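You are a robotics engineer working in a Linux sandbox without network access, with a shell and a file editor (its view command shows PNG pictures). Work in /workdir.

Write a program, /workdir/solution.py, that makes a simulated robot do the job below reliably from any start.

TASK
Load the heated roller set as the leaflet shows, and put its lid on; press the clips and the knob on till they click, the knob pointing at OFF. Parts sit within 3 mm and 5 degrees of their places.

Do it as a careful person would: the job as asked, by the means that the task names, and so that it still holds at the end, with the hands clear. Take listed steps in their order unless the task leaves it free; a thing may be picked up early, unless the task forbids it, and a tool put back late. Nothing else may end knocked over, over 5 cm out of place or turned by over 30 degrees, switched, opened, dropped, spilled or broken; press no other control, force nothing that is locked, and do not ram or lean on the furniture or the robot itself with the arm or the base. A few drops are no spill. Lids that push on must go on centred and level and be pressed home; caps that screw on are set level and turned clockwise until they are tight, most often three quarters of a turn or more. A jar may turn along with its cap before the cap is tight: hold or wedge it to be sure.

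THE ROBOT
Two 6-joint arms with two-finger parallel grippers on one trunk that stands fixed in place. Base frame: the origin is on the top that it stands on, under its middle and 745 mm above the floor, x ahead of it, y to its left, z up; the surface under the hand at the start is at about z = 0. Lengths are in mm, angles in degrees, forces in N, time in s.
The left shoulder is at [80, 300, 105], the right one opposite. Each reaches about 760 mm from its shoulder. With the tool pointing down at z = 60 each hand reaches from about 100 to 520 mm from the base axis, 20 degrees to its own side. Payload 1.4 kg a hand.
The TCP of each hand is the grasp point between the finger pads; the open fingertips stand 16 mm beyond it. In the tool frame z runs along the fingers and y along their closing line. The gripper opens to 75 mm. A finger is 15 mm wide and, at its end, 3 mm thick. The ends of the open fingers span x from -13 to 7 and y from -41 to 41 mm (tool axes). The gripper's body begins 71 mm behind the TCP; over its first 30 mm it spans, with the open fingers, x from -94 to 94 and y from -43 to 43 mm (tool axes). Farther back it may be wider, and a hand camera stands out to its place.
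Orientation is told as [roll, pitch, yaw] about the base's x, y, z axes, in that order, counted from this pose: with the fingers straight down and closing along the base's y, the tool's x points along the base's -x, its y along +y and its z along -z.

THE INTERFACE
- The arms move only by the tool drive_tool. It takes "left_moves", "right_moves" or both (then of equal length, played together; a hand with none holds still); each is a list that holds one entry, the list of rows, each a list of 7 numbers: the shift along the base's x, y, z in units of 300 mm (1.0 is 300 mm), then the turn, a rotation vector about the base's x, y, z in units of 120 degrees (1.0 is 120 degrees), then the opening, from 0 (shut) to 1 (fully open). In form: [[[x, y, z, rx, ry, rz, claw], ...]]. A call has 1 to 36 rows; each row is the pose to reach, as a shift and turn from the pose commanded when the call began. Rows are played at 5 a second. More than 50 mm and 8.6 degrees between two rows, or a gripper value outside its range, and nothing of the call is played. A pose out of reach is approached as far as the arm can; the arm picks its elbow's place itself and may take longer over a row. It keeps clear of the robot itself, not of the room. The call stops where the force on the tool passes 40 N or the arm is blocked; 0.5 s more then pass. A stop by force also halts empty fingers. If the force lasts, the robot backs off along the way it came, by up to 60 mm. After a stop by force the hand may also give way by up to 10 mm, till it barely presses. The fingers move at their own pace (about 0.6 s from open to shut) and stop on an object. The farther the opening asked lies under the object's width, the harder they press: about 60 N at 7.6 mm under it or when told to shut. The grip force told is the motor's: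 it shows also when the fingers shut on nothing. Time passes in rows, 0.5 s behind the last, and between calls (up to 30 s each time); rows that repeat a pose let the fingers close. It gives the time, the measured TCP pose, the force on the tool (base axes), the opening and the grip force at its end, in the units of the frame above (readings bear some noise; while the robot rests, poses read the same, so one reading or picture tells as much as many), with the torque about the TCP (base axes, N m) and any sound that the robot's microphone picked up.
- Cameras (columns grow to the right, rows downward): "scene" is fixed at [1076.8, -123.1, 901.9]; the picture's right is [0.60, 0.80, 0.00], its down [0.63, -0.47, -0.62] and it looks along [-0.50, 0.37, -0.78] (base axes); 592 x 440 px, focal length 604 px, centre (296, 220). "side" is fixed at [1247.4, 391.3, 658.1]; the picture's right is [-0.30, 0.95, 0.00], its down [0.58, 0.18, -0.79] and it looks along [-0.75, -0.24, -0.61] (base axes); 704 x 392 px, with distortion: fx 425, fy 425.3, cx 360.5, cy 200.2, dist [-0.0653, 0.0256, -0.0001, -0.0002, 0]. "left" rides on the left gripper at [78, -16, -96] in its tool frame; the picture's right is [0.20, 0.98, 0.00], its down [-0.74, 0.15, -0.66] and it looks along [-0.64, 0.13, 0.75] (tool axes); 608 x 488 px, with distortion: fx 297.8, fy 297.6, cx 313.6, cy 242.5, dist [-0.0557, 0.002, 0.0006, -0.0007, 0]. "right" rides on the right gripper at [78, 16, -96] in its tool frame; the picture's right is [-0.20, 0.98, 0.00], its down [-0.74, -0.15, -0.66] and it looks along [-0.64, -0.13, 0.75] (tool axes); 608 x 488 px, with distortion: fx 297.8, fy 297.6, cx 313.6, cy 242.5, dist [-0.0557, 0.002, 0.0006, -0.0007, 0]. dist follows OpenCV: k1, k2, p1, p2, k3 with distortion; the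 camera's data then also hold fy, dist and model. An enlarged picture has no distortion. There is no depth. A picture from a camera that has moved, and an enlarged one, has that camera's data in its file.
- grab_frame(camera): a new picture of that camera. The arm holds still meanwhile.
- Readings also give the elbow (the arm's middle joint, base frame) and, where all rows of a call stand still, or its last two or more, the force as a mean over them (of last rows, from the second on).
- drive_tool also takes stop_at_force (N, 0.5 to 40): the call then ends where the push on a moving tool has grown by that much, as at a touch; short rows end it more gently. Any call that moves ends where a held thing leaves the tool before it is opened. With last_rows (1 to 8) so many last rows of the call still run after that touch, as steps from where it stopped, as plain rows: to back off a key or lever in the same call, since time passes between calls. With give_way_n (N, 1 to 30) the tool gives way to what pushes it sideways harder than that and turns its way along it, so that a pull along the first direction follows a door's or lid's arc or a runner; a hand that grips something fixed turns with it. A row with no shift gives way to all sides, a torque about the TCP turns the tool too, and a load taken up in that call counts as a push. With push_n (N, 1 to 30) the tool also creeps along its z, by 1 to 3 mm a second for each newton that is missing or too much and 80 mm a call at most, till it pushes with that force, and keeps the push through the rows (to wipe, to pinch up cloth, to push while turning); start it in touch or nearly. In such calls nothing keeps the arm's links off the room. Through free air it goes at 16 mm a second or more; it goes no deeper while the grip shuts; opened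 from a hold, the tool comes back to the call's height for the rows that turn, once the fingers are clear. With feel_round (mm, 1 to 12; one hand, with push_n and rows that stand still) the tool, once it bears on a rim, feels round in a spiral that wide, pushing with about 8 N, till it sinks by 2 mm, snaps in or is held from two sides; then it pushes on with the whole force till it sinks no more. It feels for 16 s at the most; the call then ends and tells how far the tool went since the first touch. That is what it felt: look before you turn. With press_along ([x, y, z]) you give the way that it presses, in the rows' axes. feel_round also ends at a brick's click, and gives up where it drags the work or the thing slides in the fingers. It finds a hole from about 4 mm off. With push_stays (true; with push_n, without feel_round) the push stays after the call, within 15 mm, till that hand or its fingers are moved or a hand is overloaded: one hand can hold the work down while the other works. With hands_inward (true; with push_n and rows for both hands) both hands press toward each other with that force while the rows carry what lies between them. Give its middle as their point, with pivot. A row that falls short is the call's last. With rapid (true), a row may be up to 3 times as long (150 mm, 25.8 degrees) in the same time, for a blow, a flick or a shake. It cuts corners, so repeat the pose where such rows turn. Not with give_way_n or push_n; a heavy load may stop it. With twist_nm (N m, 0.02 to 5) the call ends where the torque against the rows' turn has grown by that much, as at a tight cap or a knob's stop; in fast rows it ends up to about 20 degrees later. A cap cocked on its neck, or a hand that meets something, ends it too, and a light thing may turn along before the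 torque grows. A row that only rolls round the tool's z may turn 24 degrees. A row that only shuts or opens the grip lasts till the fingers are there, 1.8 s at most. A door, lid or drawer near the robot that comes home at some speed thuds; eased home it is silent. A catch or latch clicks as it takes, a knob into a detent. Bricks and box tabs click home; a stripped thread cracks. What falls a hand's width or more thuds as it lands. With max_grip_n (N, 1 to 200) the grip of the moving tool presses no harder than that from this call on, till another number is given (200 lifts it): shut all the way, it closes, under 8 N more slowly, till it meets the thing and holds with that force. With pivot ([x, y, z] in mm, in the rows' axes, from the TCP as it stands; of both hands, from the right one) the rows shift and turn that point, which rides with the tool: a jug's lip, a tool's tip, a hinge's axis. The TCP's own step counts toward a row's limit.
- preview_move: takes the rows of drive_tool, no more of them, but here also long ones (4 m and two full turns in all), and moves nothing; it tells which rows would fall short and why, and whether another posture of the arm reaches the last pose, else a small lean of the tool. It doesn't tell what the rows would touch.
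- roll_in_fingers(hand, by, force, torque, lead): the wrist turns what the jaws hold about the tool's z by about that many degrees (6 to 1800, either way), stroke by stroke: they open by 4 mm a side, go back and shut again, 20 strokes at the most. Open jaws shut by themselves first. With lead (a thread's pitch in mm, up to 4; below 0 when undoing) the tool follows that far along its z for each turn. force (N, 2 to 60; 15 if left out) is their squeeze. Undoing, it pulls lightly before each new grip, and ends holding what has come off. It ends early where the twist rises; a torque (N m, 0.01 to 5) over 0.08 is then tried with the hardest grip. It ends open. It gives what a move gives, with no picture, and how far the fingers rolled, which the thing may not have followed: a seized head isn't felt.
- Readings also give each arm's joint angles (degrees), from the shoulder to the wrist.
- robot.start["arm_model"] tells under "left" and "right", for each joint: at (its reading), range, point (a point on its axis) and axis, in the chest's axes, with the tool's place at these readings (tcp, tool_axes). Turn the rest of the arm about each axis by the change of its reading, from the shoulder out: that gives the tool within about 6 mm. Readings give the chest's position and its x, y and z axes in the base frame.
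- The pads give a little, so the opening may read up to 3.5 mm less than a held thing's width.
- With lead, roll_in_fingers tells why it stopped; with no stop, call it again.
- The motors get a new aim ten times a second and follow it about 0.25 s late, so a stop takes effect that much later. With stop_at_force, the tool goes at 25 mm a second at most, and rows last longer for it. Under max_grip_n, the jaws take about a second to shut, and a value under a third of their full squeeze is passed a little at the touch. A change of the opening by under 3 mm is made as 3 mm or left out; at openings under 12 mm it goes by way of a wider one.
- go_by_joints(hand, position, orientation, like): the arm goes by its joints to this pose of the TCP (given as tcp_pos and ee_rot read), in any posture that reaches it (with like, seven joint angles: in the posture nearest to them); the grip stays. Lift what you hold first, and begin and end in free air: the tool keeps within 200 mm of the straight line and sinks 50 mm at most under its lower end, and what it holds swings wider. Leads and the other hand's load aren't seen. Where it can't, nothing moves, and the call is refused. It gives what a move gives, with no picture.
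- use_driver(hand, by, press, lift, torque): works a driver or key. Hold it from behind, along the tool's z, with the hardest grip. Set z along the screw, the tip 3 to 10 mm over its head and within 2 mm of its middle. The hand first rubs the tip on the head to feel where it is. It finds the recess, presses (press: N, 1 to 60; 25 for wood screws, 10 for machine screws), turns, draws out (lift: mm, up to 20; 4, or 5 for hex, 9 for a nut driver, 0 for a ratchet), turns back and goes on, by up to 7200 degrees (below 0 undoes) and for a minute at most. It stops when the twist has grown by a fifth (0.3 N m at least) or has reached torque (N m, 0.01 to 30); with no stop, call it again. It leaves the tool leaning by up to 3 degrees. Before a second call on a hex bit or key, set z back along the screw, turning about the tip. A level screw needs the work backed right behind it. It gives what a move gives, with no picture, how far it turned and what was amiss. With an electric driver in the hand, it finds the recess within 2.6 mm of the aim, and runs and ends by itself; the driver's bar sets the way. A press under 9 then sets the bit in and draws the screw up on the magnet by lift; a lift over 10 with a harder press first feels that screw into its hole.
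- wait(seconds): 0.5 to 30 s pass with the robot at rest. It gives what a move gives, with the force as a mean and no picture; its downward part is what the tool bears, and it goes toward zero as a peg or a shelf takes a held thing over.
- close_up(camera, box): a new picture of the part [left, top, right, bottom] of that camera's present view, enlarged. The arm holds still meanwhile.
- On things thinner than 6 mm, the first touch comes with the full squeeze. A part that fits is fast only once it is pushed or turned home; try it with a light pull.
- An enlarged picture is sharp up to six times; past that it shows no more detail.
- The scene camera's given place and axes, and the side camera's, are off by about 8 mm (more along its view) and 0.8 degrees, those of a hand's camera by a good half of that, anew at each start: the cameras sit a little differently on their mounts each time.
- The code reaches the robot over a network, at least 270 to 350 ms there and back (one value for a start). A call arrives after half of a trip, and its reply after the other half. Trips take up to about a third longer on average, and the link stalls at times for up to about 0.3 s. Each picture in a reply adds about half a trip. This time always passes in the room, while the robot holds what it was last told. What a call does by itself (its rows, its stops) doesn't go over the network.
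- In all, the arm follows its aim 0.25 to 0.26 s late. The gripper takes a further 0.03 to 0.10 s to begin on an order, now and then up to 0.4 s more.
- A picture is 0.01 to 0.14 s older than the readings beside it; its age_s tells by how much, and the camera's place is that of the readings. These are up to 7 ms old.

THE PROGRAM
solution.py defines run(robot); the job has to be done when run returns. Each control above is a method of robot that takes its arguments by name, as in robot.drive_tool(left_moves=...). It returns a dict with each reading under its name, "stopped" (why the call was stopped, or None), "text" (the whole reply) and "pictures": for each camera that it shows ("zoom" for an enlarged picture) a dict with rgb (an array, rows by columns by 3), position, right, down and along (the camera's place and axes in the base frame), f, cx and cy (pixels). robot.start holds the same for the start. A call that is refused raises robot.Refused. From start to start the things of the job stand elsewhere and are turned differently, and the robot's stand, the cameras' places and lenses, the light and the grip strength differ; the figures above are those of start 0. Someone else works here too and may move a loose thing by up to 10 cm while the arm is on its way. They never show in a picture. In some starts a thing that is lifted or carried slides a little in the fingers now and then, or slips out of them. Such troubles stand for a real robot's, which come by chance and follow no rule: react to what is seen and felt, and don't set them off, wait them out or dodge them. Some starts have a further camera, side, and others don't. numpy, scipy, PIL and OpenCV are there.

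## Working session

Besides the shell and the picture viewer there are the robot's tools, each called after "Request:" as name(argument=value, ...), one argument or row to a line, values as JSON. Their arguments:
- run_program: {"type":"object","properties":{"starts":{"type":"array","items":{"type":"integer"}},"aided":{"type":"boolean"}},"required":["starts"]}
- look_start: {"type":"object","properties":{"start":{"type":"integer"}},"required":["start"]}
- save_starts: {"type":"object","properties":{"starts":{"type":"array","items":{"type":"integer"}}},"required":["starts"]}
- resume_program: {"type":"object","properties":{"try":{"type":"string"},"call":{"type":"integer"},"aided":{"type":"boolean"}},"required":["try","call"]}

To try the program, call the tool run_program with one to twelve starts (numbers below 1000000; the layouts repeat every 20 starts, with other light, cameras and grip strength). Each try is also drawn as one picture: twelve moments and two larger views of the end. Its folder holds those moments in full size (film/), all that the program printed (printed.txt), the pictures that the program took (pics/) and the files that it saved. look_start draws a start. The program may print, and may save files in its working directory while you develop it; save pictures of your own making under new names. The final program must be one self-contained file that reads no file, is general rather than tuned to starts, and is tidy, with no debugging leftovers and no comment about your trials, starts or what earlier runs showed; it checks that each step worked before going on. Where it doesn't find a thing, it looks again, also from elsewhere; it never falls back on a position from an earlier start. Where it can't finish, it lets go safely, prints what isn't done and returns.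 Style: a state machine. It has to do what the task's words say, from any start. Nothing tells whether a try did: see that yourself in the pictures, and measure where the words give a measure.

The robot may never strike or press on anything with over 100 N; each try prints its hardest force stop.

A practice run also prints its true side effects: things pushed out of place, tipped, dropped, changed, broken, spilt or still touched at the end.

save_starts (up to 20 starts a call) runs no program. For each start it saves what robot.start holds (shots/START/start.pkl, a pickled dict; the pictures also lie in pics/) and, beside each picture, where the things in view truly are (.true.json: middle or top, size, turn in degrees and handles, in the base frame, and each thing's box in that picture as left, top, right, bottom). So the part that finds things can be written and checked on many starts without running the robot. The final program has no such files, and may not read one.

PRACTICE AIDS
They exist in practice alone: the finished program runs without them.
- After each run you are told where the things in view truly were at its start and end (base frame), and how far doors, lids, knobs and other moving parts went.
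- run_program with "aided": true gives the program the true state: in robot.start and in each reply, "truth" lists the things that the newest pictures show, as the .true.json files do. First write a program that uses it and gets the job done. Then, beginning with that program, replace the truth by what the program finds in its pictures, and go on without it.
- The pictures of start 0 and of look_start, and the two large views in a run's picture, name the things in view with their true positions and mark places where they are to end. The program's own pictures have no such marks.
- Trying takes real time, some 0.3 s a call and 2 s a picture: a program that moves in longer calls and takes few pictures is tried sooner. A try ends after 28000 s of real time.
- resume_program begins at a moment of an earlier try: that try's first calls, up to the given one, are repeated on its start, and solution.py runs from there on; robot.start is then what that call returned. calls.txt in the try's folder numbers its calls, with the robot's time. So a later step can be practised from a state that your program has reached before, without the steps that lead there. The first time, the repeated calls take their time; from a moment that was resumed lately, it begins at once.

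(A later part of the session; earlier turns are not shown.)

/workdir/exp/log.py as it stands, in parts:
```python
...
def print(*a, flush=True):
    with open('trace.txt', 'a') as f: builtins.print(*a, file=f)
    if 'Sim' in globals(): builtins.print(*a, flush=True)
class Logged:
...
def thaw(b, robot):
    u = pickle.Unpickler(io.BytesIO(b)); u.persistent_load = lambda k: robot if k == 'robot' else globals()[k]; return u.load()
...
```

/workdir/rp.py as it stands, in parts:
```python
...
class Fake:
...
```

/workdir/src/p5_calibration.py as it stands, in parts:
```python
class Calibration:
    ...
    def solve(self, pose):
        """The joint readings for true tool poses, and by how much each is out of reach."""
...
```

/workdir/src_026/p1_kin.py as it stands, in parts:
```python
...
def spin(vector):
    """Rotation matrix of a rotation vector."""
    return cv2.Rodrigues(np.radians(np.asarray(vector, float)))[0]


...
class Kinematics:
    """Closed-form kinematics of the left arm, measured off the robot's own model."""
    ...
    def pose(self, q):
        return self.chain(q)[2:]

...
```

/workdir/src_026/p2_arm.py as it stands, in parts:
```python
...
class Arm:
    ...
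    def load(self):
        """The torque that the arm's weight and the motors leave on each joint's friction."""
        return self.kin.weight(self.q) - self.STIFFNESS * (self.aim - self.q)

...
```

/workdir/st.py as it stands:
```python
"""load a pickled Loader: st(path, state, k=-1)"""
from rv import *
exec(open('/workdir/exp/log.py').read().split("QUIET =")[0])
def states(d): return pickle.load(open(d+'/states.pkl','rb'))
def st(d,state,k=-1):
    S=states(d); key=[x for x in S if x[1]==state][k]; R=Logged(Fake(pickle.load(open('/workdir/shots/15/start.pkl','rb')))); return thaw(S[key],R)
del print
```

Request:
run_program(
  starts=[51,34,44,36,50,47,33,31],
  aided=true,
)

```text
start 51: the program ran to its end; ended at 234 s after 89 calls; force stops 0; side effects: none; picture: runs/028_start51/film.png
truly, at the start (base frame, mm): roller heater middle [552.0, 132.0, 53.0], turned 178.0 degrees; large roller middle [351.0, 277.0, 40.0], turned 178.0 degrees; large roller middle [283.0, 213.0, 40.0], turned 178.0 degrees; large roller middle [215.0, 149.0, 40.0], turned 178.0 degrees; roller lid middle [828.0, 164.0, 57.0], turned -92.0 degrees; large roller middle [345.0, 79.0, 40.0], turned 178.0 degrees; medium roller middle [285.0, 279.0, 40.0], turned 178.0 degrees; medium roller middle [217.0, 215.0, 40.0], turned 178.0 degrees; medium roller middle [347.0, 145.0, 40.0], turned 178.0 degrees; medium roller middle [279.0, 81.0, 40.0], turned 178.0 degrees; small roller middle [219.0, 280.0, 40.0], turned 178.0 degrees; small roller middle [349.0, 211.0, 40.0], turned 178.0 degrees; small roller middle [281.0, 147.0, 40.0], turned 178.0 degrees; small roller middle [213.0, 83.0, 40.0], turned 178.0 degrees; roller clip middle [676.0, 273.0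, 27.0], turned -177.0 degrees; roller clip middle [616.0, 275.0, 27.0], turned 170.0 degrees
truly, at the end (base frame, mm): roller heater middle [552.0, 132.0, 53.0], turned 178.0 degrees; large roller middle [376.0, 279.0, 40.0], turned 169.0 degrees; large roller middle [283.0, 213.0, 40.0], turned 178.0 degrees; large roller middle [215.0, 149.0, 40.0], turned 178.0 degrees; roller lid middle [803.0, 234.0, 57.0], turned -92.0 degrees; large roller middle [345.0, 79.0, 40.0], turned 178.0 degrees; medium roller middle [285.0, 279.0, 40.0], turned 178.0 degrees; medium roller middle [217.0, 215.0, 40.0], turned 178.0 degrees; medium roller middle [347.0, 145.0, 40.0], turned 178.0 degrees; medium roller middle [279.0, 81.0, 40.0], turned 178.0 degrees; small roller middle [219.0, 280.0, 40.0], turned 178.0 degrees; small roller middle [349.0, 211.0, 40.0], turned 178.0 degrees; small roller middle [281.0, 147.0, 40.0], turned 178.0 degrees; small roller middle [213.0, 83.0, 40.0], turned 178.0 degrees; roller clip middle [676.0, 273.0, 27.0], turned -177.0 degrees; roller clip middle [616.0, 275.0, 27.0], turned 170.0 degrees
start #1 lid-heater [276.  32.   4.] -92.0 0 heater [552.0, 132.0] 178.0
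hook #47 lid-heater [276.  72.   4.] -92.0 0 heater [552.0, 132.0] 178.0
hook #57 lid-heater [265. 104.   4.] -93.0 0 heater [552.0, 132.0] 178.0
hook #65 lid-heater [254.  79.   4.] -92.0 0 heater [552.0, 132.0] 178.0
hook #74 lid-heater [252. 102.   4.] -92.0 0 heater [552.0, 132.0] 178.0
hook #81 lid-heater [251. 102.   4.] -92.0 0 heater [552.0, 132.0] 178.0
troubles [] 233.4

start 34: the program ran to its end; ended at 185 s after 71 calls; force stops 0; side effects: none; picture: runs/028_start34/film.png
truly, at the start (base frame, mm): roller heater middle [550.0, 142.0, 53.0], turned 180.0 degrees; large roller middle [345.0, 282.0, 40.0], turned -180.0 degrees; large roller middle [279.0, 216.0, 40.0], turned 180.0 degrees; large roller middle [213.0, 150.0, 40.0], turned 180.0 degrees; roller lid middle [825.0, 182.0, 57.0], turned -90.0 degrees; large roller middle [345.0, 84.0, 40.0], turned 180.0 degrees; medium roller middle [279.0, 282.0, 40.0], turned -180.0 degrees; medium roller middle [213.0, 216.0, 40.0], turned 180.0 degrees; medium roller middle [345.0, 150.0, 40.0], turned 180.0 degrees; medium roller middle [279.0, 84.0, 40.0], turned 180.0 degrees; small roller middle [213.0, 282.0, 40.0], turned -180.0 degrees; small roller middle [345.0, 216.0, 40.0], turned 180.0 degrees; small roller middle [279.0, 150.0, 40.0], turned 180.0 degrees; small roller middle [213.0, 84.0, 40.0], turned 180.0 degrees; roller clip middle [670.0, 287.0, 27.0], turned -175.0 degrees; roller clip middle [610.0, 287.0, 27.0], turned 172.0 degrees
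truly, at the end (base frame, mm): roller heater middle [550.0, 142.0, 53.0], turned -180.0 degrees; large roller middle [337.0, 276.0, 40.0], turned 159.0 degrees; large roller middle [279.0, 216.0, 40.0], turned 180.0 degrees; large roller middle [213.0, 150.0, 40.0], turned 180.0 degrees; roller lid middle [795.0, 252.0, 57.0], turned -91.0 degrees; large roller middle [345.0, 84.0, 40.0], turned 180.0 degrees; medium roller middle [279.0, 282.0, 40.0], turned -180.0 degrees; medium roller middle [213.0, 216.0, 40.0], turned 180.0 degrees; medium roller middle [345.0, 150.0, 40.0], turned 180.0 degrees; medium roller middle [279.0, 84.0, 40.0], turned 180.0 degrees; small roller middle [213.0, 282.0, 40.0], turned -180.0 degrees; small roller middle [345.0, 216.0, 40.0], turned 180.0 degrees; small roller middle [279.0, 150.0, 40.0], turned 180.0 degrees; small roller middle [213.0, 84.0, 40.0], turned 180.0 degrees; roller clip middle [670.0, 287.0, 27.0], turned -175.0 degrees; roller clip middle [610.0, 287.0, 27.0], turned 172.0 degrees
start #1 lid-heater [275.  40.   4.] -90.0 0 heater [550.0, 142.0] 180.0
hook #44 lid-heater [257. 109.   4.] -92.0 0 heater [550.0, 142.0] -180.0
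hook #51 lid-heater [248.  78.   4.] -92.0 0 heater [550.0, 142.0] -180.0
hook #61 lid-heater [245. 110.   4.] -91.0 0 heater [550.0, 142.0] -180.0
hook #64 lid-heater [245. 110.   4.] -91.0 0 heater [550.0, 142.0] -180.0
troubles [] 184.4

start 44: the program ran to its end; ended at 141 s after 58 calls; force stops 0; side effects: none; picture: runs/028_start44/film.png
truly, at the start (base frame, mm): roller heater middle [553.0, 117.0, 53.0], turned -178.0 degrees; large roller middle [343.0, 249.0, 40.0], turned -178.0 degrees; large roller middle [280.0, 180.0, 40.0], turned -178.0 degrees; large roller middle [216.0, 112.0, 40.0], turned -178.0 degrees; roller lid middle [827.0, 167.0, 57.0], turned -88.0 degrees; large roller middle [351.0, 51.0, 40.0], turned -178.0 degrees; medium roller middle [277.0, 246.0, 40.0], turned -178.0 degrees; medium roller middle [214.0, 178.0, 40.0], turned -178.0 degrees; medium roller middle [348.0, 117.0, 40.0], turned -178.0 degrees; medium roller middle [285.0, 48.0, 40.0], turned -178.0 degrees; small roller middle [211.0, 244.0, 40.0], turned -178.0 degrees; small roller middle [346.0, 183.0, 40.0], turned -178.0 degrees; small roller middle [282.0, 114.0, 40.0], turned -178.0 degrees; small roller middle [219.0, 46.0, 40.0], turned -178.0 degrees; roller clip middle [668.0, 266.0, 27.0], turned -173.0 degrees; roller clip middle [608.0, 264.0, 27.0], turned 174.0 degrees
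truly, at the end (base frame, mm): roller heater middle [553.0, 117.0, 53.0], turned -178.0 degrees; large roller middle [343.0, 249.0, 40.0], turned -178.0 degrees; large roller middle [280.0, 180.0, 40.0], turned -178.0 degrees; large roller middle [222.0, 118.0, 40.0], turned -176.0 degrees; roller lid middle [805.0, 241.0, 57.0], turned -90.0 degrees; large roller middle [351.0, 51.0, 40.0], turned -178.0 degrees; medium roller middle [277.0, 246.0, 40.0], turned -178.0 degrees; medium roller middle [214.0, 178.0, 40.0], turned -178.0 degrees; medium roller middle [348.0, 117.0, 40.0], turned -178.0 degrees; medium roller middle [285.0, 48.0, 40.0], turned -178.0 degrees; small roller middle [211.0, 244.0, 40.0], turned -178.0 degrees; small roller middle [346.0, 183.0, 40.0], turned -178.0 degrees; small roller middle [282.0, 114.0, 40.0], turned -178.0 degrees; small roller middle [219.0, 46.0, 40.0], turned -178.0 degrees; roller clip middle [668.0, 266.0, 27.0], turned -173.0 degrees; roller clip middle [608.0, 264.0, 27.0], turned 174.0 degrees
start #1 lid-heater [274.  50.   4.] -88.0 0 heater [553.0, 117.0] -178.0
hook #48 lid-heater [252. 124.   4.] -90.0 0 heater [553.0, 117.0] -178.0
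hook #51 lid-heater [252. 124.   4.] -90.0 0 heater [553.0, 117.0] -178.0
troubles [] 140.4

start 36: the program ran to its end; ended at 234 s after 87 calls; force stops 0; side effects: none; picture: runs/028_start36/film.png
truly, at the start (base frame, mm): roller heater middle [550.0, 142.0, 53.0], turned 180.0 degrees; large roller middle [345.0, 282.0, 40.0], turned -180.0 degrees; large roller middle [279.0, 216.0, 40.0], turned 180.0 degrees; large roller middle [213.0, 150.0, 40.0], turned 180.0 degrees; roller lid middle [825.0, 182.0, 57.0], turned -90.0 degrees; large roller middle [345.0, 84.0, 40.0], turned 180.0 degrees; medium roller middle [279.0, 282.0, 40.0], turned -180.0 degrees; medium roller middle [213.0, 216.0, 40.0], turned 180.0 degrees; medium roller middle [345.0, 150.0, 40.0], turned 180.0 degrees; medium roller middle [279.0, 84.0, 40.0], turned 180.0 degrees; small roller middle [213.0, 282.0, 40.0], turned -180.0 degrees; small roller middle [345.0, 216.0, 40.0], turned 180.0 degrees; small roller middle [279.0, 150.0, 40.0], turned 180.0 degrees; small roller middle [213.0, 84.0, 40.0], turned 180.0 degrees; roller clip middle [670.0, 287.0, 27.0], turned -175.0 degrees; roller clip middle [610.0, 287.0, 27.0], turned 172.0 degrees
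truly, at the end (base frame, mm): roller heater middle [550.0, 142.0, 53.0], turned 180.0 degrees; large roller middle [243.0, 47.0, 40.0], turned 117.0 degrees; large roller middle [279.0, 216.0, 40.0], turned 180.0 degrees; large roller middle [213.0, 150.0, 40.0], turned 180.0 degrees; roller lid middle [797.0, 240.0, 57.0], turned -93.0 degrees; large roller middle [345.0, 84.0, 40.0], turned 180.0 degrees; medium roller middle [279.0, 282.0, 40.0], turned -180.0 degrees; medium roller middle [213.0, 216.0, 40.0], turned 180.0 degrees; medium roller middle [345.0, 150.0, 40.0], turned 180.0 degrees; medium roller middle [279.0, 84.0, 40.0], turned 180.0 degrees; small roller middle [213.0, 282.0, 40.0], turned -180.0 degrees; small roller middle [345.0, 216.0, 40.0], turned 180.0 degrees; small roller middle [279.0, 150.0, 40.0], turned 180.0 degrees; small roller middle [213.0, 84.0, 40.0], turned 180.0 degrees; roller clip middle [670.0, 287.0, 27.0], turned -175.0 degrees; roller clip middle [610.0, 287.0, 27.0], turned 172.0 degrees
start #1 lid-heater [275.  40.   4.] -90.0 0 heater [550.0, 142.0] 180.0
hook #49 lid-heater [254. 113.   4.] -92.0 0 heater [550.0, 142.0] 180.0
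hook #59 lid-heater [249.  82.   4.] -93.0 0 heater [550.0, 142.0] 180.0
hook #69 lid-heater [247.  98.   4.] -93.0 0 heater [550.0, 142.0] 180.0
hook #77 lid-heater [247.  98.   4.] -93.0 0 heater [550.0, 142.0] 180.0
hook #80 lid-heater [247.  98.   4.] -93.0 0 heater [550.0, 142.0] 180.0
troubles ['things are not where they were'] 233.4

start 50: the program ran to its end; ended at 211 s after 81 calls; force stops 0; side effects: none; picture: runs/028_start50/film.png
truly, at the start (base frame, mm): roller heater middle [554.0, 125.0, 53.0], turned -179.0 degrees; large roller middle [347.0, 262.0, 40.0], turned -179.0 degrees; large roller middle [282.0, 195.0, 40.0], turned -179.0 degrees; large roller middle [216.0, 128.0, 40.0], turned -179.0 degrees; roller lid middle [828.0, 169.0, 57.0], turned -89.0 degrees; large roller middle [349.0, 64.0, 40.0], turned -179.0 degrees; medium roller middle [281.0, 261.0, 40.0], turned -179.0 degrees; medium roller middle [216.0, 194.0, 40.0], turned -179.0 degrees; medium roller middle [348.0, 130.0, 40.0], turned -179.0 degrees; medium roller middle [283.0, 63.0, 40.0], turned -179.0 degrees; small roller middle [215.0, 260.0, 40.0], turned -179.0 degrees; small roller middle [347.0, 196.0, 40.0], turned -179.0 degrees; small roller middle [282.0, 129.0, 40.0], turned -179.0 degrees; small roller middle [217.0, 62.0, 40.0], turned -179.0 degrees; roller clip middle [671.0, 271.0, 27.0], turned -174.0 degrees; roller clip middle [611.0, 271.0, 27.0], turned 173.0 degrees
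truly, at the end (base frame, mm): roller heater middle [554.0, 125.0, 53.0], turned -179.0 degrees; large roller middle [381.0, 286.0, 40.0], turned -155.0 degrees; large roller middle [282.0, 195.0, 40.0], turned -179.0 degrees; large roller middle [216.0, 128.0, 40.0], turned -179.0 degrees; roller lid middle [799.0, 238.0, 57.0], turned -89.0 degrees; large roller middle [349.0, 64.0, 40.0], turned -179.0 degrees; medium roller middle [281.0, 261.0, 40.0], turned -179.0 degrees; medium roller middle [216.0, 194.0, 40.0], turned -179.0 degrees; medium roller middle [348.0, 130.0, 40.0], turned -179.0 degrees; medium roller middle [283.0, 63.0, 40.0], turned -179.0 degrees; small roller middle [215.0, 260.0, 40.0], turned -179.0 degrees; small roller middle [347.0, 196.0, 40.0], turned -179.0 degrees; small roller middle [282.0, 129.0, 40.0], turned -179.0 degrees; small roller middle [217.0, 62.0, 40.0], turned -179.0 degrees; roller clip middle [671.0, 271.0, 27.0], turned -174.0 degrees; roller clip middle [611.0, 271.0, 27.0], turned 173.0 degrees
start #1 lid-heater [274.  44.   4.] -89.0 0 heater [554.0, 125.0] -179.0
hook #47 lid-heater [274.  77.   4.] -90.0 0 heater [554.0, 125.0] -179.0
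hook #54 lid-heater [261. 114.   4.] -90.0 0 heater [554.0, 125.0] -179.0
hook #61 lid-heater [250.  78.   4.] -89.0 0 heater [554.0, 125.0] -179.0
hook #71 lid-heater [245. 113.   4.] -89.0 0 heater [554.0, 125.0] -179.0
hook #74 lid-heater [245. 113.   4.] -89.0 0 heater [554.0, 125.0] -179.0
troubles [] 210.3

start 47: the program ran to its end; ended at 238 s after 96 calls; force stops 0; side effects: hr large0 is still touched; picture: runs/028_start47/film.png
truly, at the start (base frame, mm): roller heater middle [551.0, 112.0, 53.0], turned 180.0 degrees; large roller middle [347.0, 253.0, 40.0], turned 180.0 degrees; large roller middle [280.0, 187.0, 40.0], turned 180.0 degrees; large roller middle [214.0, 121.0, 40.0], turned 180.0 degrees; roller lid middle [826.0, 151.0, 57.0], turned -90.0 degrees; large roller middle [346.0, 55.0, 40.0], turned 180.0 degrees; medium roller middle [281.0, 253.0, 40.0], turned 180.0 degrees; medium roller middle [214.0, 187.0, 40.0], turned 180.0 degrees; medium roller middle [346.0, 121.0, 40.0], turned 180.0 degrees; medium roller middle [280.0, 55.0, 40.0], turned 180.0 degrees; small roller middle [215.0, 253.0, 40.0], turned 180.0 degrees; small roller middle [346.0, 187.0, 40.0], turned 180.0 degrees; small roller middle [280.0, 121.0, 40.0], turned 180.0 degrees; small roller middle [214.0, 55.0, 40.0], turned 180.0 degrees; roller clip middle [672.0, 257.0, 27.0], turned -175.0 degrees; roller clip middle [612.0, 257.0, 27.0], turned 172.0 degrees
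truly, at the end (base frame, mm): roller heater middle [577.0, 78.0, 53.0], turned 179.0 degrees; large roller middle [809.0, 149.0, 142.0], turned 102.0 degrees; large roller middle [280.0, 187.0, 40.0], turned 180.0 degrees; large roller middle [214.0, 121.0, 40.0], turned 180.0 degrees; roller lid middle [823.0, 184.0, 57.0], turned -90.0 degrees; large roller middle [346.0, 55.0, 40.0], turned 180.0 degrees; medium roller middle [281.0, 253.0, 40.0], turned 180.0 degrees; medium roller middle [214.0, 187.0, 40.0], turned 180.0 degrees; medium roller middle [346.0, 121.0, 40.0], turned 180.0 degrees; medium roller middle [280.0, 55.0, 40.0], turned 180.0 degrees; small roller middle [215.0, 253.0, 40.0], turned 180.0 degrees; small roller middle [346.0, 187.0, 40.0], turned 180.0 degrees; small roller middle [280.0, 121.0, 40.0], turned 180.0 degrees; small roller middle [214.0, 55.0, 40.0], turned 180.0 degrees; roller clip middle [672.0, 257.0, 27.0], turned -175.0 degrees; roller clip middle [612.0, 257.0, 27.0], turned 172.0 degrees
start #1 lid-heater [275.  39.   4.] -90.0 0 heater [551.0, 112.0] 180.0
hook #59 lid-heater [248. 102.   4.] -90.0 0 heater [577.0, 78.0] 179.0
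hook #68 lid-heater [247. 107.   4.] -90.0 0 heater [577.0, 78.0] 179.0
hook #77 lid-heater [247. 104.   4.] -90.0 0 heater [577.0, 78.0] 179.0
hook #87 lid-heater [246. 105.   4.] -90.0 0 heater [577.0, 78.0] 179.0
hook #96 lid-heater [246. 106.   4.] -90.0 0 heater [577.0, 78.0] 179.0
troubles ['the heater is not where it was', 'there is no room to set the large roller dow'] 237.0

start 33: the program ran to its end; ended at 230 s after 88 calls; force stops 0; side effects: none; picture: runs/028_start33/film.png
truly, at the start (base frame, mm): roller heater middle [550.0, 142.0, 53.0], turned 180.0 degrees; large roller middle [345.0, 282.0, 40.0], turned -180.0 degrees; large roller middle [279.0, 216.0, 40.0], turned 180.0 degrees; large roller middle [213.0, 150.0, 40.0], turned 180.0 degrees; roller lid middle [825.0, 182.0, 57.0], turned -90.0 degrees; large roller middle [345.0, 84.0, 40.0], turned 180.0 degrees; medium roller middle [279.0, 282.0, 40.0], turned -180.0 degrees; medium roller middle [213.0, 216.0, 40.0], turned 180.0 degrees; medium roller middle [345.0, 150.0, 40.0], turned 180.0 degrees; medium roller middle [279.0, 84.0, 40.0], turned 180.0 degrees; small roller middle [213.0, 282.0, 40.0], turned -180.0 degrees; small roller middle [345.0, 216.0, 40.0], turned 180.0 degrees; small roller middle [279.0, 150.0, 40.0], turned 180.0 degrees; small roller middle [213.0, 84.0, 40.0], turned 180.0 degrees; roller clip middle [670.0, 287.0, 27.0], turned -175.0 degrees; roller clip middle [610.0, 287.0, 27.0], turned 172.0 degrees
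truly, at the end (base frame, mm): roller heater middle [573.0, 122.0, 53.0], turned -179.0 degrees; large roller middle [389.0, 250.0, 40.0], turned 160.0 degrees; large roller middle [279.0, 216.0, 40.0], turned 180.0 degrees; large roller middle [213.0, 150.0, 40.0], turned 180.0 degrees; roller lid middle [817.0, 234.0, 57.0], turned -90.0 degrees; large roller middle [345.0, 84.0, 40.0], turned 180.0 degrees; medium roller middle [279.0, 282.0, 40.0], turned -180.0 degrees; medium roller middle [213.0, 216.0, 40.0], turned 180.0 degrees; medium roller middle [345.0, 150.0, 40.0], turned 180.0 degrees; medium roller middle [279.0, 84.0, 40.0], turned 180.0 degrees; small roller middle [213.0, 282.0, 40.0], turned -180.0 degrees; small roller middle [345.0, 216.0, 40.0], turned 180.0 degrees; small roller middle [279.0, 150.0, 40.0], turned 180.0 degrees; small roller middle [213.0, 84.0, 40.0], turned 180.0 degrees; roller clip middle [670.0, 287.0, 27.0], turned -175.0 degrees; roller clip middle [610.0, 287.0, 27.0], turned 172.0 degrees
start #1 lid-heater [275.  40.   4.] -90.0 0 heater [550.0, 142.0] 180.0
hook #44 lid-heater [247. 113.   4.] -91.0 0 heater [573.0, 122.0] -179.0
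hook #53 lid-heater [245.  82.   4.] -90.0 0 heater [573.0, 122.0] -179.0
hook #61 lid-heater [244. 109.   4.] -90.0 0 heater [573.0, 122.0] -179.0
hook #71 lid-heater [244. 109.   4.] -90.0 0 heater [573.0, 122.0] -179.0
hook #81 lid-heater [244. 112.   4.] -90.0 0 heater [573.0, 122.0] -179.0
troubles [] 228.8

start 31: the program ran to its end; ended at 241 s after 91 calls; force stops 0; side effects: none; picture: runs/028_start31/film.png
truly, at the start (base frame, mm): roller heater middle [552.0, 132.0, 53.0], turned 178.0 degrees; large roller middle [351.0, 277.0, 40.0], turned 178.0 degrees; large roller middle [283.0, 213.0, 40.0], turned 178.0 degrees; large roller middle [215.0, 149.0, 40.0], turned 178.0 degrees; roller lid middle [828.0, 164.0, 57.0], turned -92.0 degrees; large roller middle [345.0, 79.0, 40.0], turned 178.0 degrees; medium roller middle [285.0, 279.0, 40.0], turned 178.0 degrees; medium roller middle [217.0, 215.0, 40.0], turned 178.0 degrees; medium roller middle [347.0, 145.0, 40.0], turned 178.0 degrees; medium roller middle [279.0, 81.0, 40.0], turned 178.0 degrees; small roller middle [219.0, 280.0, 40.0], turned 178.0 degrees; small roller middle [349.0, 211.0, 40.0], turned 178.0 degrees; small roller middle [281.0, 147.0, 40.0], turned 178.0 degrees; small roller middle [213.0, 83.0, 40.0], turned 178.0 degrees; roller clip middle [676.0, 273.0, 27.0], turned -177.0 degrees; roller clip middle [616.0, 275.0, 27.0], turned 170.0 degrees
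truly, at the end (base frame, mm): roller heater middle [552.0, 132.0, 53.0], turned 178.0 degrees; large roller middle [240.0, 48.0, 40.0], turned 112.0 degrees; large roller middle [283.0, 213.0, 40.0], turned 178.0 degrees; large roller middle [215.0, 149.0, 40.0], turned 178.0 degrees; roller lid middle [802.0, 235.0, 57.0], turned -92.0 degrees; large roller middle [345.0, 79.0, 40.0], turned 178.0 degrees; medium roller middle [285.0, 279.0, 40.0], turned 178.0 degrees; medium roller middle [217.0, 215.0, 40.0], turned 178.0 degrees; medium roller middle [347.0, 145.0, 40.0], turned 178.0 degrees; medium roller middle [279.0, 81.0, 40.0], turned 178.0 degrees; small roller middle [219.0, 280.0, 40.0], turned 178.0 degrees; small roller middle [349.0, 211.0, 40.0], turned 178.0 degrees; small roller middle [281.0, 147.0, 40.0], turned 178.0 degrees; small roller middle [213.0, 83.0, 40.0], turned 178.0 degrees; roller clip middle [676.0, 273.0, 27.0], turned -177.0 degrees; roller clip middle [616.0, 275.0, 27.0], turned 170.0 degrees
start #1 lid-heater [276.  32.   4.] -92.0 0 heater [552.0, 132.0] 178.0
hook #45 lid-heater [274.  89.   4.] -93.0 0 heater [552.0, 132.0] 178.0
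hook #54 lid-heater [257.  51.   4.] -92.0 0 heater [552.0, 132.0] 178.0
hook #64 lid-heater [254.  80.   4.] -92.0 0 heater [552.0, 132.0] 178.0
hook #74 lid-heater [251. 102.   4.] -92.0 0 heater [552.0, 132.0] 178.0
hook #84 lid-heater [250. 103.   4.] -92.0 0 heater [552.0, 132.0] 178.0
troubles [] 240.1
```

```bash
cd /workdir && grep -v "^    fit" runs/028_start47/trace.txt | cut -c1-175 | sed -n '1,200p' | grep -v "look #[0-9] " | head -90
```

```text
start #1 lid-heater [275.  39.   4.] -90.0 0 heater [551.0, 112.0] 180.0
[1 0s] find_heater
[5 7s] calibrate
  look #11 due  278.0 0.23 5.6 at [472.9 143.1 146. ] lean 45 heading -30
  look #13 due  284.0 0.11 6.7 at [470.7 111.4 173.8] lean 26 heading -22
calibrate: the heater is not where it was
[13 22s] find_heater
[15 25s] calibrate
  look #17 due seen 318.0 0.91 10.9 at [510.4 105.3 166.5] lean 27 heading -41
  look #19 due seen 300.0 0.95 13.6 at [531.5 122.3 141.2] lean 31 heading -71
  look #21 due seen 276.0 0.94 12.1 at [502.  107.5 151. ] lean 45 heading -30
  look #23 due seen 241.0 0.9 5.7 at [513.2  66.6 125. ] lean 55 heading -10
  look #25 due seen 304.0 0.97 4.8 at [482.3  36.8 152.9] lean 32 heading 12
  look #27 due seen 294.0 0.93 4.5 at [471.6  41.8 148.7] lean 31 heading 10
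  look #29 due seen 288.0 0.94 3.1 at [443.4  62.8 152.8] lean 20 heading -9
[29 50s] search
  look #31 due seen 203.0 0.96 13.8 at [456.3 288.3 141.1] lean 10 heading -57
  look #33 due seen 205.0 0.94 4.7 at [576.5 308.5 115.3] lean 29 heading -42
  look #35 due seen 215.0 0.93 1.7 at [546.2 228.2 227.4] lean 41 heading -20
  look #37   6.0 0.0 0.0 at [306.  238.5 146.2] lean 0 heading 95
  look #39  seen 62.0 0.9 2.7 at [223.8 244.9 145.3] lean 0 heading 152
[39 85s] choose
[39 85s] approach
  look #41  seen 70.0 0.83 6.7 at [325.6 244.6  98.2] lean 28 heading -25
[41 90s] choose
[41 90s] approach
  look #43 due seen 78.0 0.74 9.2 at [328.3 243.6 100.1] lean 28 heading -27
  look #45   0.0 0.0 0.0 at [328.6 244.9  62.9] lean 28 heading -20
[47 101s] grasp
[49 105s] carry
[49 105s] hook
  look #51 due seen 138.0 0.94 1.9 at [588.8 160.6 204.3] lean 44 heading -15
pinch 763.8115925259027 [247.4  76.2   9.2] 74 -20 11 [ 7.6 72.8 23.8  5.9 68.4 -7.3] 11.147289508549676 112.2246113721493
hook [-2.4 57.8  0. ] 0 16 18 6 [ 16.9  63.7  45.6  -8.8  82.7 -85.7] 9.205229303121989
hooked [-1.5  0.  -2.3]
swept [ -3.7 -18.5  -1.6]
hook #59 lid-heater [248. 102.   4.] -90.0 0 heater [577.0, 78.0] 179.0
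[59 132s] carry
[59 132s] hook
  look #61 due seen 168.0 0.93 10.3 at [583.2 205.6 196.5] lean 43 heading -15
pinch 758.3767336261969 [247.2 105.    8.7] 82 -5 8 [  8.7  69.8  36.  -12.9  85.8  -1. ] 3.0809446542654513 14.695238974850815
hook [-4. 29.  0.] 0 24 18 2 [ 15.9  64.   45.8 -15.6  90.8 -53.9] 13.132670703772902
hooked [ 1. -0. -1.]
swept [ -3.9 -18.5  -4.9]
hook #68 lid-heater [247. 107.   4.] -90.0 0 heater [577.0, 78.0] 179.0
[68 158s] carry
[68 158s] hook
  look #70 due seen 163.0 0.94 0.4 at [583.3 208.1 198.6] lean 43 heading -15
pinch 756.1244030469353 [245.7 109.9   8.5] 80 -5 5 [  8.4  68.6  36.4 -10.   85.9  -1.2] 7.95468280302596 12.577418675447282
hook [ -1.6 -55.    0. ] 0 24 18 2 [  4.5  60.2  44.5   5.   66.7 -90.3] 23.21297294793598
hooked [-1.  -0.5 -2.2]
swept [ 4.9  1.2 14.6]
hook #77 lid-heater [247. 104.   4.] -90.0 0 heater [577.0, 78.0] 179.0
[77 182s] carry
[77 182s] hook
  look #79 due seen 139.0 0.93 3.5 at [585.9 150.  204.5] lean 44 heading -15
pinch 756.5512750686105 [246.  107.9   9.1] 82 -5 11 [  8.7  70.1  35.3 -12.5  85.9  -0.9] 3.0861611369965516 12.225673723941192
hook [-2.4 26.1  0. ] 0 24 18 2 [ 15.1  62.   49.5 -17.4  88.  -54.8] 11.116529756836783
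hooked [-0.5 -1.5  1.3]
swept [ -4.  -18.2  -4.7]
hook #87 lid-heater [246. 105.   4.] -90.0 0 heater [577.0, 78.0] 179.0
[87 212s] carry
[87 212s] hook
  look #89 due seen 163.0 0.94 1.2 at [581.9 207.7 199.1] lean 43 heading -15
pinch 755.6866579664336 [245.4 108.8   8.6] 80 -5 8 [ 8.6 70.  33.7 -8.7 85.9 -1.2] 7.5366898524413415 11.888520094030195
hook [-1.5 25.2  0. ] 0 24 18 2 [ 13.9  63.   42.6  -2.7  80.8 -74.4] 12.884047868723506
hooked [ 1.4  0.6 -1.7]
swept [ -1.4 -13.2   6.1]
hook #96 lid-heater [246. 106.   4.] -90.0 0 heater [577.0, 78.0] 179.0
[96 237s] carry
[96 237s] set_down
set_down: there is no room to set the large roller down
troubles ['the heater is not where it was', 'there is no room to set the large roller dow'] 237.0
```

```bash
cd /workdir && for s in 51 34 36 50 33 31 44; do echo == $s; grep -E "^(hook|pinch|swept)" runs/028_start$s/trace.txt | sed 's/\(\.[0-9]\)[0-9]*/\1/g' | cut -c1-140; done
```

```text
== 51
pinch 790.2 [275.2  39.8   9. ] 60 -25 11 [  5.4  70.5  22.9  32.4  64.1 -18.1] -14.5 138.5
hook [-32.   94.5   0. ] 18 16 12 6 [ 13.4  70.3  38.6  -7.   75.9 -78.1] 8.3
hooked [-1.   1.5 -0.9]
swept [ 0.2 -1.7 -5.6]
hook #47 lid-heater [276.  72.   4.] -92.0 0 heater [552.0, 132.0] 178.0
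pinch 784.0 [273.9  80.7   9.9] 76 -25 11 [  1.2  75.2  22.8  10.3  59.6 -10.5] 8.2 115.7
hook [-26.6  53.1   0. ] 18 16 18 6 [ 11.9  72.7  33.6  -4.5  82.2 -77. ] 9.6
hooked [-0.6 -1.4 -3.5]
swept [ -0.4 -17.6  -3.7]
hook #57 lid-heater [265. 104.   4.] -93.0 0 heater [552.0, 132.0] 178.0
pinch 770.1 [262.3 110.8   9. ] 74 -15 11 [ 1.2 74.2 22.8 11.9 71.5 -7.6] 12.0 112.0
hook [-21.6 -54.3   0. ] 0 16 18 6 [-0.6 67.2 42.1 -3.3 95.7 81.8] 13.7
hooked [-0.1 -0.8 -0.7]
swept [ 5.2 14.8 11. ]
hook #65 lid-heater [254.  79.   4.] -92.0 0 heater [552.0, 132.0] 178.0
pinch 760.5 [250.8  85.2   8.7] 72 -20 11 [  2.   73.4  22.8  15.6  65.9 -10.4] 11.0 112.9
hook [-7.2 48.9  0. ] 6 24 18 2 [  9.6  63.1  44.6   2.1  73.7 -76.7] 13.8
hooked [-0.5 -1.1 -1.9]
swept [  1.6 -17.8   3.9]
hook #74 lid-heater [252. 102.   4.] -92.0 0 heater [552.0, 132.0] 178.0
pinch 756.9 [249.  108.4   8.7] 80 -10 5 [ 2.2 71.4 32.6 -1.7 76.8 -4.6] 8.1 15.0
hook [-7.3 25.4  0. ] 6 24 18 2 [ 10.1  62.8  47.9  -5.8  83.3 -64.9] 14.2
hooked [-0.2  0.5  3.2]
swept [  2.1 -16.9   5. ]
hook #81 lid-heater [251. 102.   4.] -92.0 0 heater [552.0, 132.0] 178.0
== 34
pinch 785.0 [274.9  39.6   8.9] 70 -25 11 [ 2.4 72.8 23.3 18.9 59.9 -8.8] -14.0 137.7
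hook [-35.6  93.3   0. ] 18 16 18 2 [ 11.2  72.1  34.1  -1.1  74.5 -82.1] 6.6
hooked [-0.2  1.2 -0.3]
swept [ -0.6 -16.6  -2. ]
hook #44 lid-heater [257. 109.   4.] -92.0 0 heater [550.0, 142.0] -180.0
pinch 759.6 [256.8 108.6   8.9] 80 -10 2 [-0.  70.4 34.1 -2.1 75.7  0.2] 8.8 16.2
hook [-15.8 -54.6   0. ] 0 16 18 2 [-1.4 63.  47.1  2.7 99.4 98.7] 13.4
hooked [-0.2  1.7 -0.7]
swept [ 2.2 15.9 -2.4]
hook #51 lid-heater [248.  78.   4.] -92.0 0 heater [550.0, 142.0] -180.0
pinch 753.2 [247.8  77.1   8.9] 82 -20 2 [-0.4 70.9 34.9 -4.8 63.  -1.3] 3.4 21.0
hook [-5.3 56.8  0. ] 0 24 18 2 [  8.4  61.   47.3   4.2  73.1 -80.2] 18.8
hooked [-1.1  0.3 -3.1]
swept [ -0.1 -14.7   0.1]
hook #61 lid-heater [245. 110.   4.] -91.0 0 heater [550.0, 142.0] -180.0
pinch 747.7 [245.  110.    9.3] 80 -10 11 [ 0.1 68.1 39.  -4.7 75.9  0.2] 7.7 4.9
hook #64 lid-heater [245. 110.   4.] -91.0 0 heater [550.0, 142.0] -180.0
== 36
pinch 781.4 [275.9  39.1   9.1] 70 -25 11 [  3.1  73.4  22.2  19.   60.6 -15.2] -13.2 137.7
hook [-35.9  94.    0. ] 12 16 18 6 [ 14.5  73.5  34.6 -11.1  86.2 -70. ] 6.8
hooked [ 0.3 -0.5  0.1]
swept [ -1.3 -13.7  -7.5]
hook #49 lid-heater [254. 113.   4.] -92.0 0 heater [550.0, 142.0] 180.0
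pinch 751.6 [254.  112.7   9.3] 80 -10 11 [ 0.6 71.7 32.  -1.9 76.6 -6.1] 7.6 9.9
hook [-12.2 -54.8   0. ] 0 24 18 2 [  0.   60.3  50.5  -2.4 104.4  69.6] 17.7
hooked [-1.5  0.2 -3.5]
swept [ 1.9 16.8 -2.1]
hook #59 lid-heater [249.  82.   4.] -93.0 0 heater [550.0, 142.0] 180.0
pinch 748.7 [248.6  81.9   8.9] 80 -20 2 [-0.1 70.9 33.2 -1.4 63.8 -8.6] 8.8 16.8
hook [-5.9 52.   0. ] 0 24 18 2 [  9.1  60.2  47.1   6.2  73.1 -87.9] 22.5
hooked [-0.2 -0.4 -3.8]
swept [ 3.7 -5.7 18.3]
hook #69 lid-heater [247.  98.   4.] -93.0 0 heater [550.0, 142.0] 180.0
pinch 745.4 [246.7  97.7   8.8] 80 -15 11 [ 0.4 70.3 34.9 -3.1 70.3 -7.3] 7.1 8.4
hook [-4.  36.3  0. ] 0 24 18 2 [  7.5  58.7  50.    5.2  71.2 -88.6] 22.2
hooked [0.5 1.4 0.6]
swept [ 4.  -5.  18.6]
hook #77 lid-heater [247.  98.   4.] -93.0 0 heater [550.0, 142.0] 180.0
pinch 745.5 [246.9  97.7   8.7] 80 -15 11 [ 0.4 70.3 34.9 -3.1 70.3 -7.3] 7.0 8.5
hook #80 lid-heater [247.  98.   4.] -93.0 0 heater [550.0, 142.0] 180.0
== 50
pinch 780.5 [275.6  40.    9.8] 70 -25 11 [  5.   73.4  22.1  17.7  63.5 -11.2] -7.4 132.0
hook [-35.3  93.3   0. ] 18 16 12 6 [ 15.   68.2  44.2 -15.3  83.5 -67.5] 7.2
hooked [-2.1 -0.5  0.8]
swept [-0.  -1.3 -7.3]
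hook #47 lid-heater [274.  77.   4.] -90.0 0 heater [554.0, 125.0] -179.0
pinch 773.3 [274.3  74.5  10.3] 76 -25 11 [ 2.  75.3 22.1  9.1 62.2 -8.1] 9.7 114.7
hook [-29.2  58.4   0. ] 18 16 18 6 [ 13.4  69.3  41.9 -14.   87.9 -67. ] 6.4
hooked [-0.5 -1.   2.6]
swept [ -1.2 -17.7  -3.9]
hook #54 lid-heater [261. 114.   4.] -90.0 0 heater [554.0, 125.0] -179.0
pinch 757.3 [262.5 110.7   9. ] 82 -5 11 [ 3.9 72.7 32.  -6.4 85.8 -0.7] 3.0 14.5
hook [-22.4 -54.2   0. ] 0 16 18 2 [-0.3 64.3 47.3 -4.  97.7 91.3] 11.8
hooked [-0.4 -0.1  1.6]
swept [ 2.8 12.4 -2.9]
hook #61 lid-heater [250.  78.   4.] -89.0 0 heater [554.0, 125.0] -179.0
pinch 749.6 [250.4  74.2   9.1] 82 -20 5 [ 2.6 71.9 33.3 -6.1 66.8 -3.6] 3.6 19.0
hook [-7.8 59.7  0. ] 0 24 18 2 [ 13.2  62.7  44.7   1.3  84.4 -73.9] 15.9
hooked [1.4 2.6 0. ]
swept [ -0.9 -17.   -3.7]
hook #71 lid-heater [245. 113.   4.] -89.0 0 heater [554.0, 125.0] -179.0
pinch 741.4 [246.6 109.6   9.1] 78 -10 11 [ 2.8 67.9 37.9 -3.1 79.7 -2.5] 11.9 1.5
hook #74 lid-heater [245. 113.   4.] -89.0 0 heater [554.0, 125.0] -179.0
== 33
pinch 766.6 [253.2  57.7   9.8] 72 -25 11 [  3.2  73.   22.8  12.8  60.8 -11.2] 4.3 119.6
hook [-11.4  76.1   0. ] 6 16 18 6 [ 12.5  63.9  46.3  -6.6  76.  -87.1] 9.3
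hooked [-0.2  0.8 -2.1]
swept [ -2.1 -15.8  -8.1]
hook #44 lid-heater [247. 113.   4.] -91.0 0 heater [573.0, 122.0] -179.0
pinch 754.7 [248.6 110.5   9.4] 82 -5 11 [  3.4  69.4  37.6 -11.2  83.6  -1.7] 3.3 10.2
hook [ -5.8 -54.9   0. ] 0 16 18 2 [  -3.1   62.    47.1    3.7   54.  -107.6] 15.1
hooked [-0.9  0.7 -3.1]
swept [ 3.2 16.3 -4. ]
hook #53 lid-heater [245.  82.   4.] -90.0 0 heater [573.0, 122.0] -179.0
pinch 755.7 [246.   79.9   9.9] 80 -20 2 [ 1.8 73.9 26.1 -1.1 64.9 -5.5] 9.8 20.8
hook [-3.1 54.   0. ] 0 24 18 2 [ 10.5  62.1  45.   -1.2  74.8 -75.6] 12.4
hooked [-0.3  0.2  2.2]
swept [ -1.3 -20.   -1.5]
hook #61 lid-heater [244. 109.   4.] -90.0 0 heater [573.0, 122.0] -179.0
pinch 751.3 [244.7 105.7   8.6] 80 -10 11 [ 2.6 71.4 31.9 -5.3 77.4 -3. ] 7.0 10.6
hook [-1.4 28.3  0. ] 0 24 18 2 [  7.9  61.4  44.    5.7  71.4 -87.1] 20.7
hooked [-0.3 -0.4 -3.8]
swept [ -2.  -20.   -3.8]
hook #71 lid-heater [244. 109.   4.] -90.0 0 heater [573.0, 122.0] -179.0
pinch 750.6 [244.2 106.8   8.4] 78 -10 8 [ 2.5 71.5 29.9 -1.3 77.5 -3.5] 11.8 10.1
hook [-0.7 27.2  0. ] 0 24 18 2 [  7.3  60.7  45.4   5.   69.6 -88.1] 21.1
hooked [ 0.2 -1.1 -3.5]
swept [ -3.3 -17.3  -2.9]
hook #81 lid-heater [244. 112.   4.] -90.0 0 heater [573.0, 122.0] -179.0
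== 31
pinch 790.8 [276.3  39.5   8.6] 70 -25 11 [  4.5  73.3  22.9  18.7  61.1 -14.1] -13.9 137.9
hook [-33.2  94.8   0. ] 18 16 12 6 [ 13.9  70.7  40.6 -13.7  78.2 -69.6] 6.0
hooked [-1.2  1.   1.6]
swept [ 0.8 -1.2 -6.7]
hook #45 lid-heater [274.  89.   4.] -93.0 0 heater [552.0, 132.0] 178.0
pinch 779.2 [270.8  97.    9.4] 72 -15 11 [ 2.4 73.6 22.9 14.4 71.9 -8.7] 9.9 114.0
hook [-27.  -53.9   0. ] 6 16 18 6 [ 1.  69.6 40.3 -8.7 97.5 71.4] 8.1
hooked [-0.1  0.7 -3.1]
swept [ 2.6 10.1 -5.5]
hook #54 lid-heater [257.  51.   4.] -92.0 0 heater [552.0, 132.0] 178.0
pinch 769.1 [256.9  58.    8.7] 70 -25 11 [  3.4  72.9  22.8  19.2  60.9 -14.2] -0.3 124.3
hook [-12.5  76.2   0. ] 0 16 18 6 [ 15.   67.3  44.5  -9.8  86.  -77.8] 6.7
hooked [0.6 0.2 1. ]
swept [ 4.6 -3.7 16.4]
hook #64 lid-heater [254.  80.   4.] -92.0 0 heater [552.0, 132.0] 178.0
pinch 760.7 [251.5  86.3   8.9] 70 -20 11 [  2.2  72.7  22.8  18.3  66.4 -11.7] 12.0 112.0
hook [-8.1 47.8  0. ] 6 24 18 2 [ 10.3  63.5  43.9   2.3  75.4 -77.8] 14.3
hooked [-0.  -0.  -1.7]
swept [  0.3 -14.8   0.2]
hook #74 lid-heater [251. 102.   4.] -92.0 0 heater [552.0, 132.0] 178.0
pinch 756.0 [248.4 108.6   8.8] 80 -10 5 [ 2.3 70.  35.4 -3.2 76.8 -5.1] 8.2 12.9
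hook [-6.4 25.3  0. ] 0 24 18 2 [ 11.5  64.8  44.   -3.8  88.5 -65.1] 14.6
hooked [-0.7  0.2 -2.8]
swept [  1.5 -14.2  -1.1]
hook #84 lid-heater [250. 103.   4.] -92.0 0 heater [552.0, 132.0] 178.0
== 44
pinch 767.9 [275.3  39.6   9. ] 70 -25 11 [  3.8  72.2  23.   14.8  60.  -11.6] -4.3 128.1
hook [-39.4  91.9   0. ] 18 16 18 2 [ 14.   66.6  43.3  -8.7  78.9 -83.9] 6.1
hooked [ 0.2 -1.9 -3.4]
swept [ -2.7 -12.9  -2.5]
hook #48 lid-heater [252. 124.   4.] -90.0 0 heater [553.0, 117.0] -178.0
pinch 737.3 [256.5 113.4   9.2] 78 -10 11 [ 1.5 65.  42.3 -7.9 76.3 -2.9] 12.0 0.0
hook #51 lid-heater [252. 124.   4.] -90.0 0 heater [553.0, 117.0] -178.0
```

```bash
cd /workdir && cat dr.py; grep -n -B3 -A3 "^hooked" runs/028_start36/trace.txt | grep -E "hook|swept" | cut -c1-120 | tail -12; python3 dr.py 028_start36:70:77
```

```text
from st import *
def dump(run,a,b):
    L=pickle.load(open(f'runs/{run}/log.pkl','rb')); kin=Kinematics(L[0]); S=states('runs/'+run)
    key=max([k for k in S if k[0]<=a],key=lambda k:k[0]); ld=thaw(S[key],Logged(Fake(pickle.load(open('/workdir/shots/15/start.pkl','rb')))))
    aim=ld.arm.aim; p,R=kin.pose(aim)
    for i in range(key[0]+1,b+1):
        l=L[i]
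        if l['call']=='drive_tool':
            r=np.array(l['args']['left_moves'][0][-1]); p=p+300*r[:3]; R=spin(120*r[3:6])@R; c=kin.solve(p,R)[0]; q=np.array(l['left_joint angles'])[kin.USED]
            if i>=a: print(i,'n',len(l['args']['left_moves'][0]),'tcp',l['left_tcp_pos'],'lag',c-q,'d %.0f'%norm(p-l['left_tcp_pos']),'F',l['left_contact_force'],'w',l['left_gripper_width'],(l['stopped'] or '')[:50],l.get('heard') or '')
            if l['stopped']: p,R=kin.pose(q)
        elif l['call']=='go_by_joints':
            p=np.array(l['args']['position']); R=Rotation.from_euler('xyz',l['args']['orientation'],degrees=True).as_matrix()@turn(1,180).T
if __name__=='__main__':
    for a in sys.argv[1:]:
        run,x,y=a.split(':'); print(run); dump(run,int(x),int(y))
49-hook [-12.2 -54.8   0. ] 0 24 18 2 [  0.   60.3  50.5  -2.4 104.4  69.6] 17.71822011300314
50:hooked [-1.5  0.2 -3.5]
51-swept [ 1.9 16.8 -2.1]
52-hook #59 lid-heater [249.  82.   4.] -93.0 0 heater [550.0, 142.0] 180.0
60-hook [-5.9 52.   0. ] 0 24 18 2 [  9.1  60.2  47.1   6.2  73.1 -87.9] 22.54929800107429
61:hooked [-0.2 -0.4 -3.8]
62-swept [ 3.7 -5.7 18.3]
63-hook #69 lid-heater [247.  98.   4.] -93.0 0 heater [550.0, 142.0] 180.0
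72-hook [-4.  36.3  0. ] 0 24 18 2 [  7.5  58.7  50.    5.2  71.2 -88.6] 22.23078037302887
73:hooked [0.5 1.4 0.6]
74-swept [ 4.  -5.  18.6]
75-hook #77 lid-heater [247.  98.   4.] -93.0 0 heater [550.0, 142.0] 180.0
028_start36
70 n 20 tcp [580.4, 291.8, 204.0] lag [-0.1 -0.2  0.1 -1.  -0.1 -0.2] d 4 F [-1.7, 0.4, -2.1] w 31.7  
72 n 24 tcp [773.3, 193.1, 133.9] lag [-0.  -0.6 -0.5 -0.1  0.2 -0. ] d 11 F [2.4, 0.1, -1.6] w 31.7  
73 n 5 tcp [774.2, 195.3, 122.2] lag [ 0.1 -0.5 -0.1 -0.5 -0.  -0. ] d 11 F [-7.6, 1.2, -2.8] w 31.7  
74 n 11 tcp [772.7, 227.1, 136.5] lag [-0.1 -0.2  0.6  0.4  0.6  0.1] d 6 F [5.7, -0.3, 2.4] w 31.7  
75 n 6 tcp [773.2, 216.3, 137.7] lag [-0.1 -0.6 -0.7 -0.4 -0.1 -0.1] d 16 F [-11.0, -0.3, -3.0] w 31.7  
76 n 7 tcp [773.4, 215.5, 165.2] lag [-0.1 -1.2  0.4 -1.3 -0.1  0. ] d 16 F [-2.1, 0.1, -2.8] w 31.7  
```

```bash
cd /workdir && cat > k3.py <<'E'
from st import *
def rows(run,a,b):
    L=pickle.load(open(f'runs/{run}/log.pkl','rb')); kin=Kinematics(L[0]); S=states('runs/'+run)
    key=max([k for k in S if k[0]<a],key=lambda k:k[0]); ld=thaw(S[key],Logged(Fake(pickle.load(open('/workdir/shots/15/start.pkl','rb')))))
    p,R=kin.pose(ld.arm.aim); print(ld.arm.friction); q=None
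    for i in range(key[0]+1,b+1):
        l=L[i]
        if l['call']=='drive_tool':
            for r in np.array(l['args']['left_moves'][0]):
                pp,RR=p+300*r[:3],spin(120*r[3:6])@R
                if i>=a: print('     ',kin.solve(pp,RR)[0]-q,pp.round())
            p,R=pp,RR; q=np.array(l['left_joint angles'])[kin.USED]
            if i>=a-1: print(i,'q',q,l['left_tcp_pos'])
rows(sys.argv[1],int(sys.argv[2]),int(sys.argv[3]))
E
python3 k3.py 028_start36 74 74; python3 k3.py 028_start31 61 61 | tail -22
```

```text
[[ 0.6  0.1 -0.4  0.9  1.2  0.9]
 [ 0.6  1.1  0.4  1.7  1.3  0.8]]
73 q [  7.4  59.4  47.3   7.9  71.4 -88.2] [774.2, 195.3, 122.2]
      [-0.6 -2.9  0.6 -2.  -1.3 -0.8] [776. 199. 162.]
      [-1.4 -3.7  2.4 -3.4 -2.3 -1.3] [775. 206. 163.]
      [-2.  -4.3  3.7 -4.1 -2.9 -1.6] [774. 212. 162.]
      [-2.6 -4.8  4.9 -4.8 -3.5 -1.9] [773. 218. 161.]
      [-3.2 -5.3  6.  -5.4 -4.1 -2.3] [772. 224. 161.]
      [-3.8 -5.7  7.  -6.  -4.6 -2.6] [771. 230. 160.]
      [-4.1 -6.   7.6 -6.2 -4.9 -2.7] [771. 233. 160.]
      [-4.2 -6.   7.7 -6.2 -4.8 -2.7] [770. 235. 159.]
      [-4.2 -6.   7.7 -6.2 -4.8 -2.7] [770. 235. 159.]
      [-4.2 -6.   7.7 -6.2 -4.8 -2.7] [770. 235. 159.]
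      [-3.6 -3.7  6.8 -4.7 -3.6 -1.9] [771. 230. 132.]
74 q [  3.9  55.9  53.5   2.8  67.2 -90.2] [772.7, 227.1, 136.5]
[[ 0.6  0.4 -0.6  0.9  1.   0.8]
 [ 0.6  0.8  0.4  1.4  1.1  0.7]]
60 q [ 15.2  67.7  44.2 -10.4  86.8 -78. ] [792.3, 135.7, 112.5]
      [-0.6 -2.6  0.4 -1.9 -1.1 -0.7] [794. 140. 151.]
      [-1.3 -3.9  2.9 -3.4 -2.1 -0.8] [793. 147. 152.]
      [-1.8 -4.9  4.7 -4.3 -2.7 -0.9] [792. 153. 152.]
      [-2.4 -5.7  6.4 -5.  -3.3 -1. ] [790. 159. 151.]
      [-2.9 -6.5  8.  -5.7 -3.9 -1.1] [789. 164. 151.]
      [-3.5 -7.3  9.5 -6.4 -4.5 -1.1] [788. 170. 151.]
      [-4.1 -8.  10.9 -7.  -5.1 -1.2] [787. 176. 150.]
      [-4.7 -8.7 12.2 -7.5 -5.7 -1.3] [786. 182. 150.]
      [-5.2 -9.3 13.4 -8.  -6.3 -1.4] [785. 188. 150.]
      [ -5.8 -10.   14.6  -8.5  -6.9  -1.5] [784. 194. 149.]
      [ -6.4 -10.5  15.7  -9.   -7.6  -1.6] [783. 200. 149.]
      [ -7.  -11.1  16.8  -9.4  -8.2  -1.7] [782. 206. 149.]
      [ -7.6 -11.6  17.7  -9.7  -8.8  -1.8] [781. 211. 148.]
      [ -7.9 -11.9  18.3  -9.9  -9.   -1.8] [780. 215. 148.]
      [ -8.  -11.9  18.4  -9.9  -9.   -1.8] [780. 216. 148.]
      [ -8.  -11.9  18.4  -9.9  -9.   -1.8] [780. 216. 148.]
      [ -8.  -11.9  18.4  -9.9  -9.   -1.8] [780. 216. 148.]
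      [-7.4 -9.7 17.6 -8.4 -7.8 -1.1] [781. 212. 121.]
61 q [  7.8  58.5  61.2 -20.2  78.2 -79.3] [783.0, 209.6, 124.8]
```

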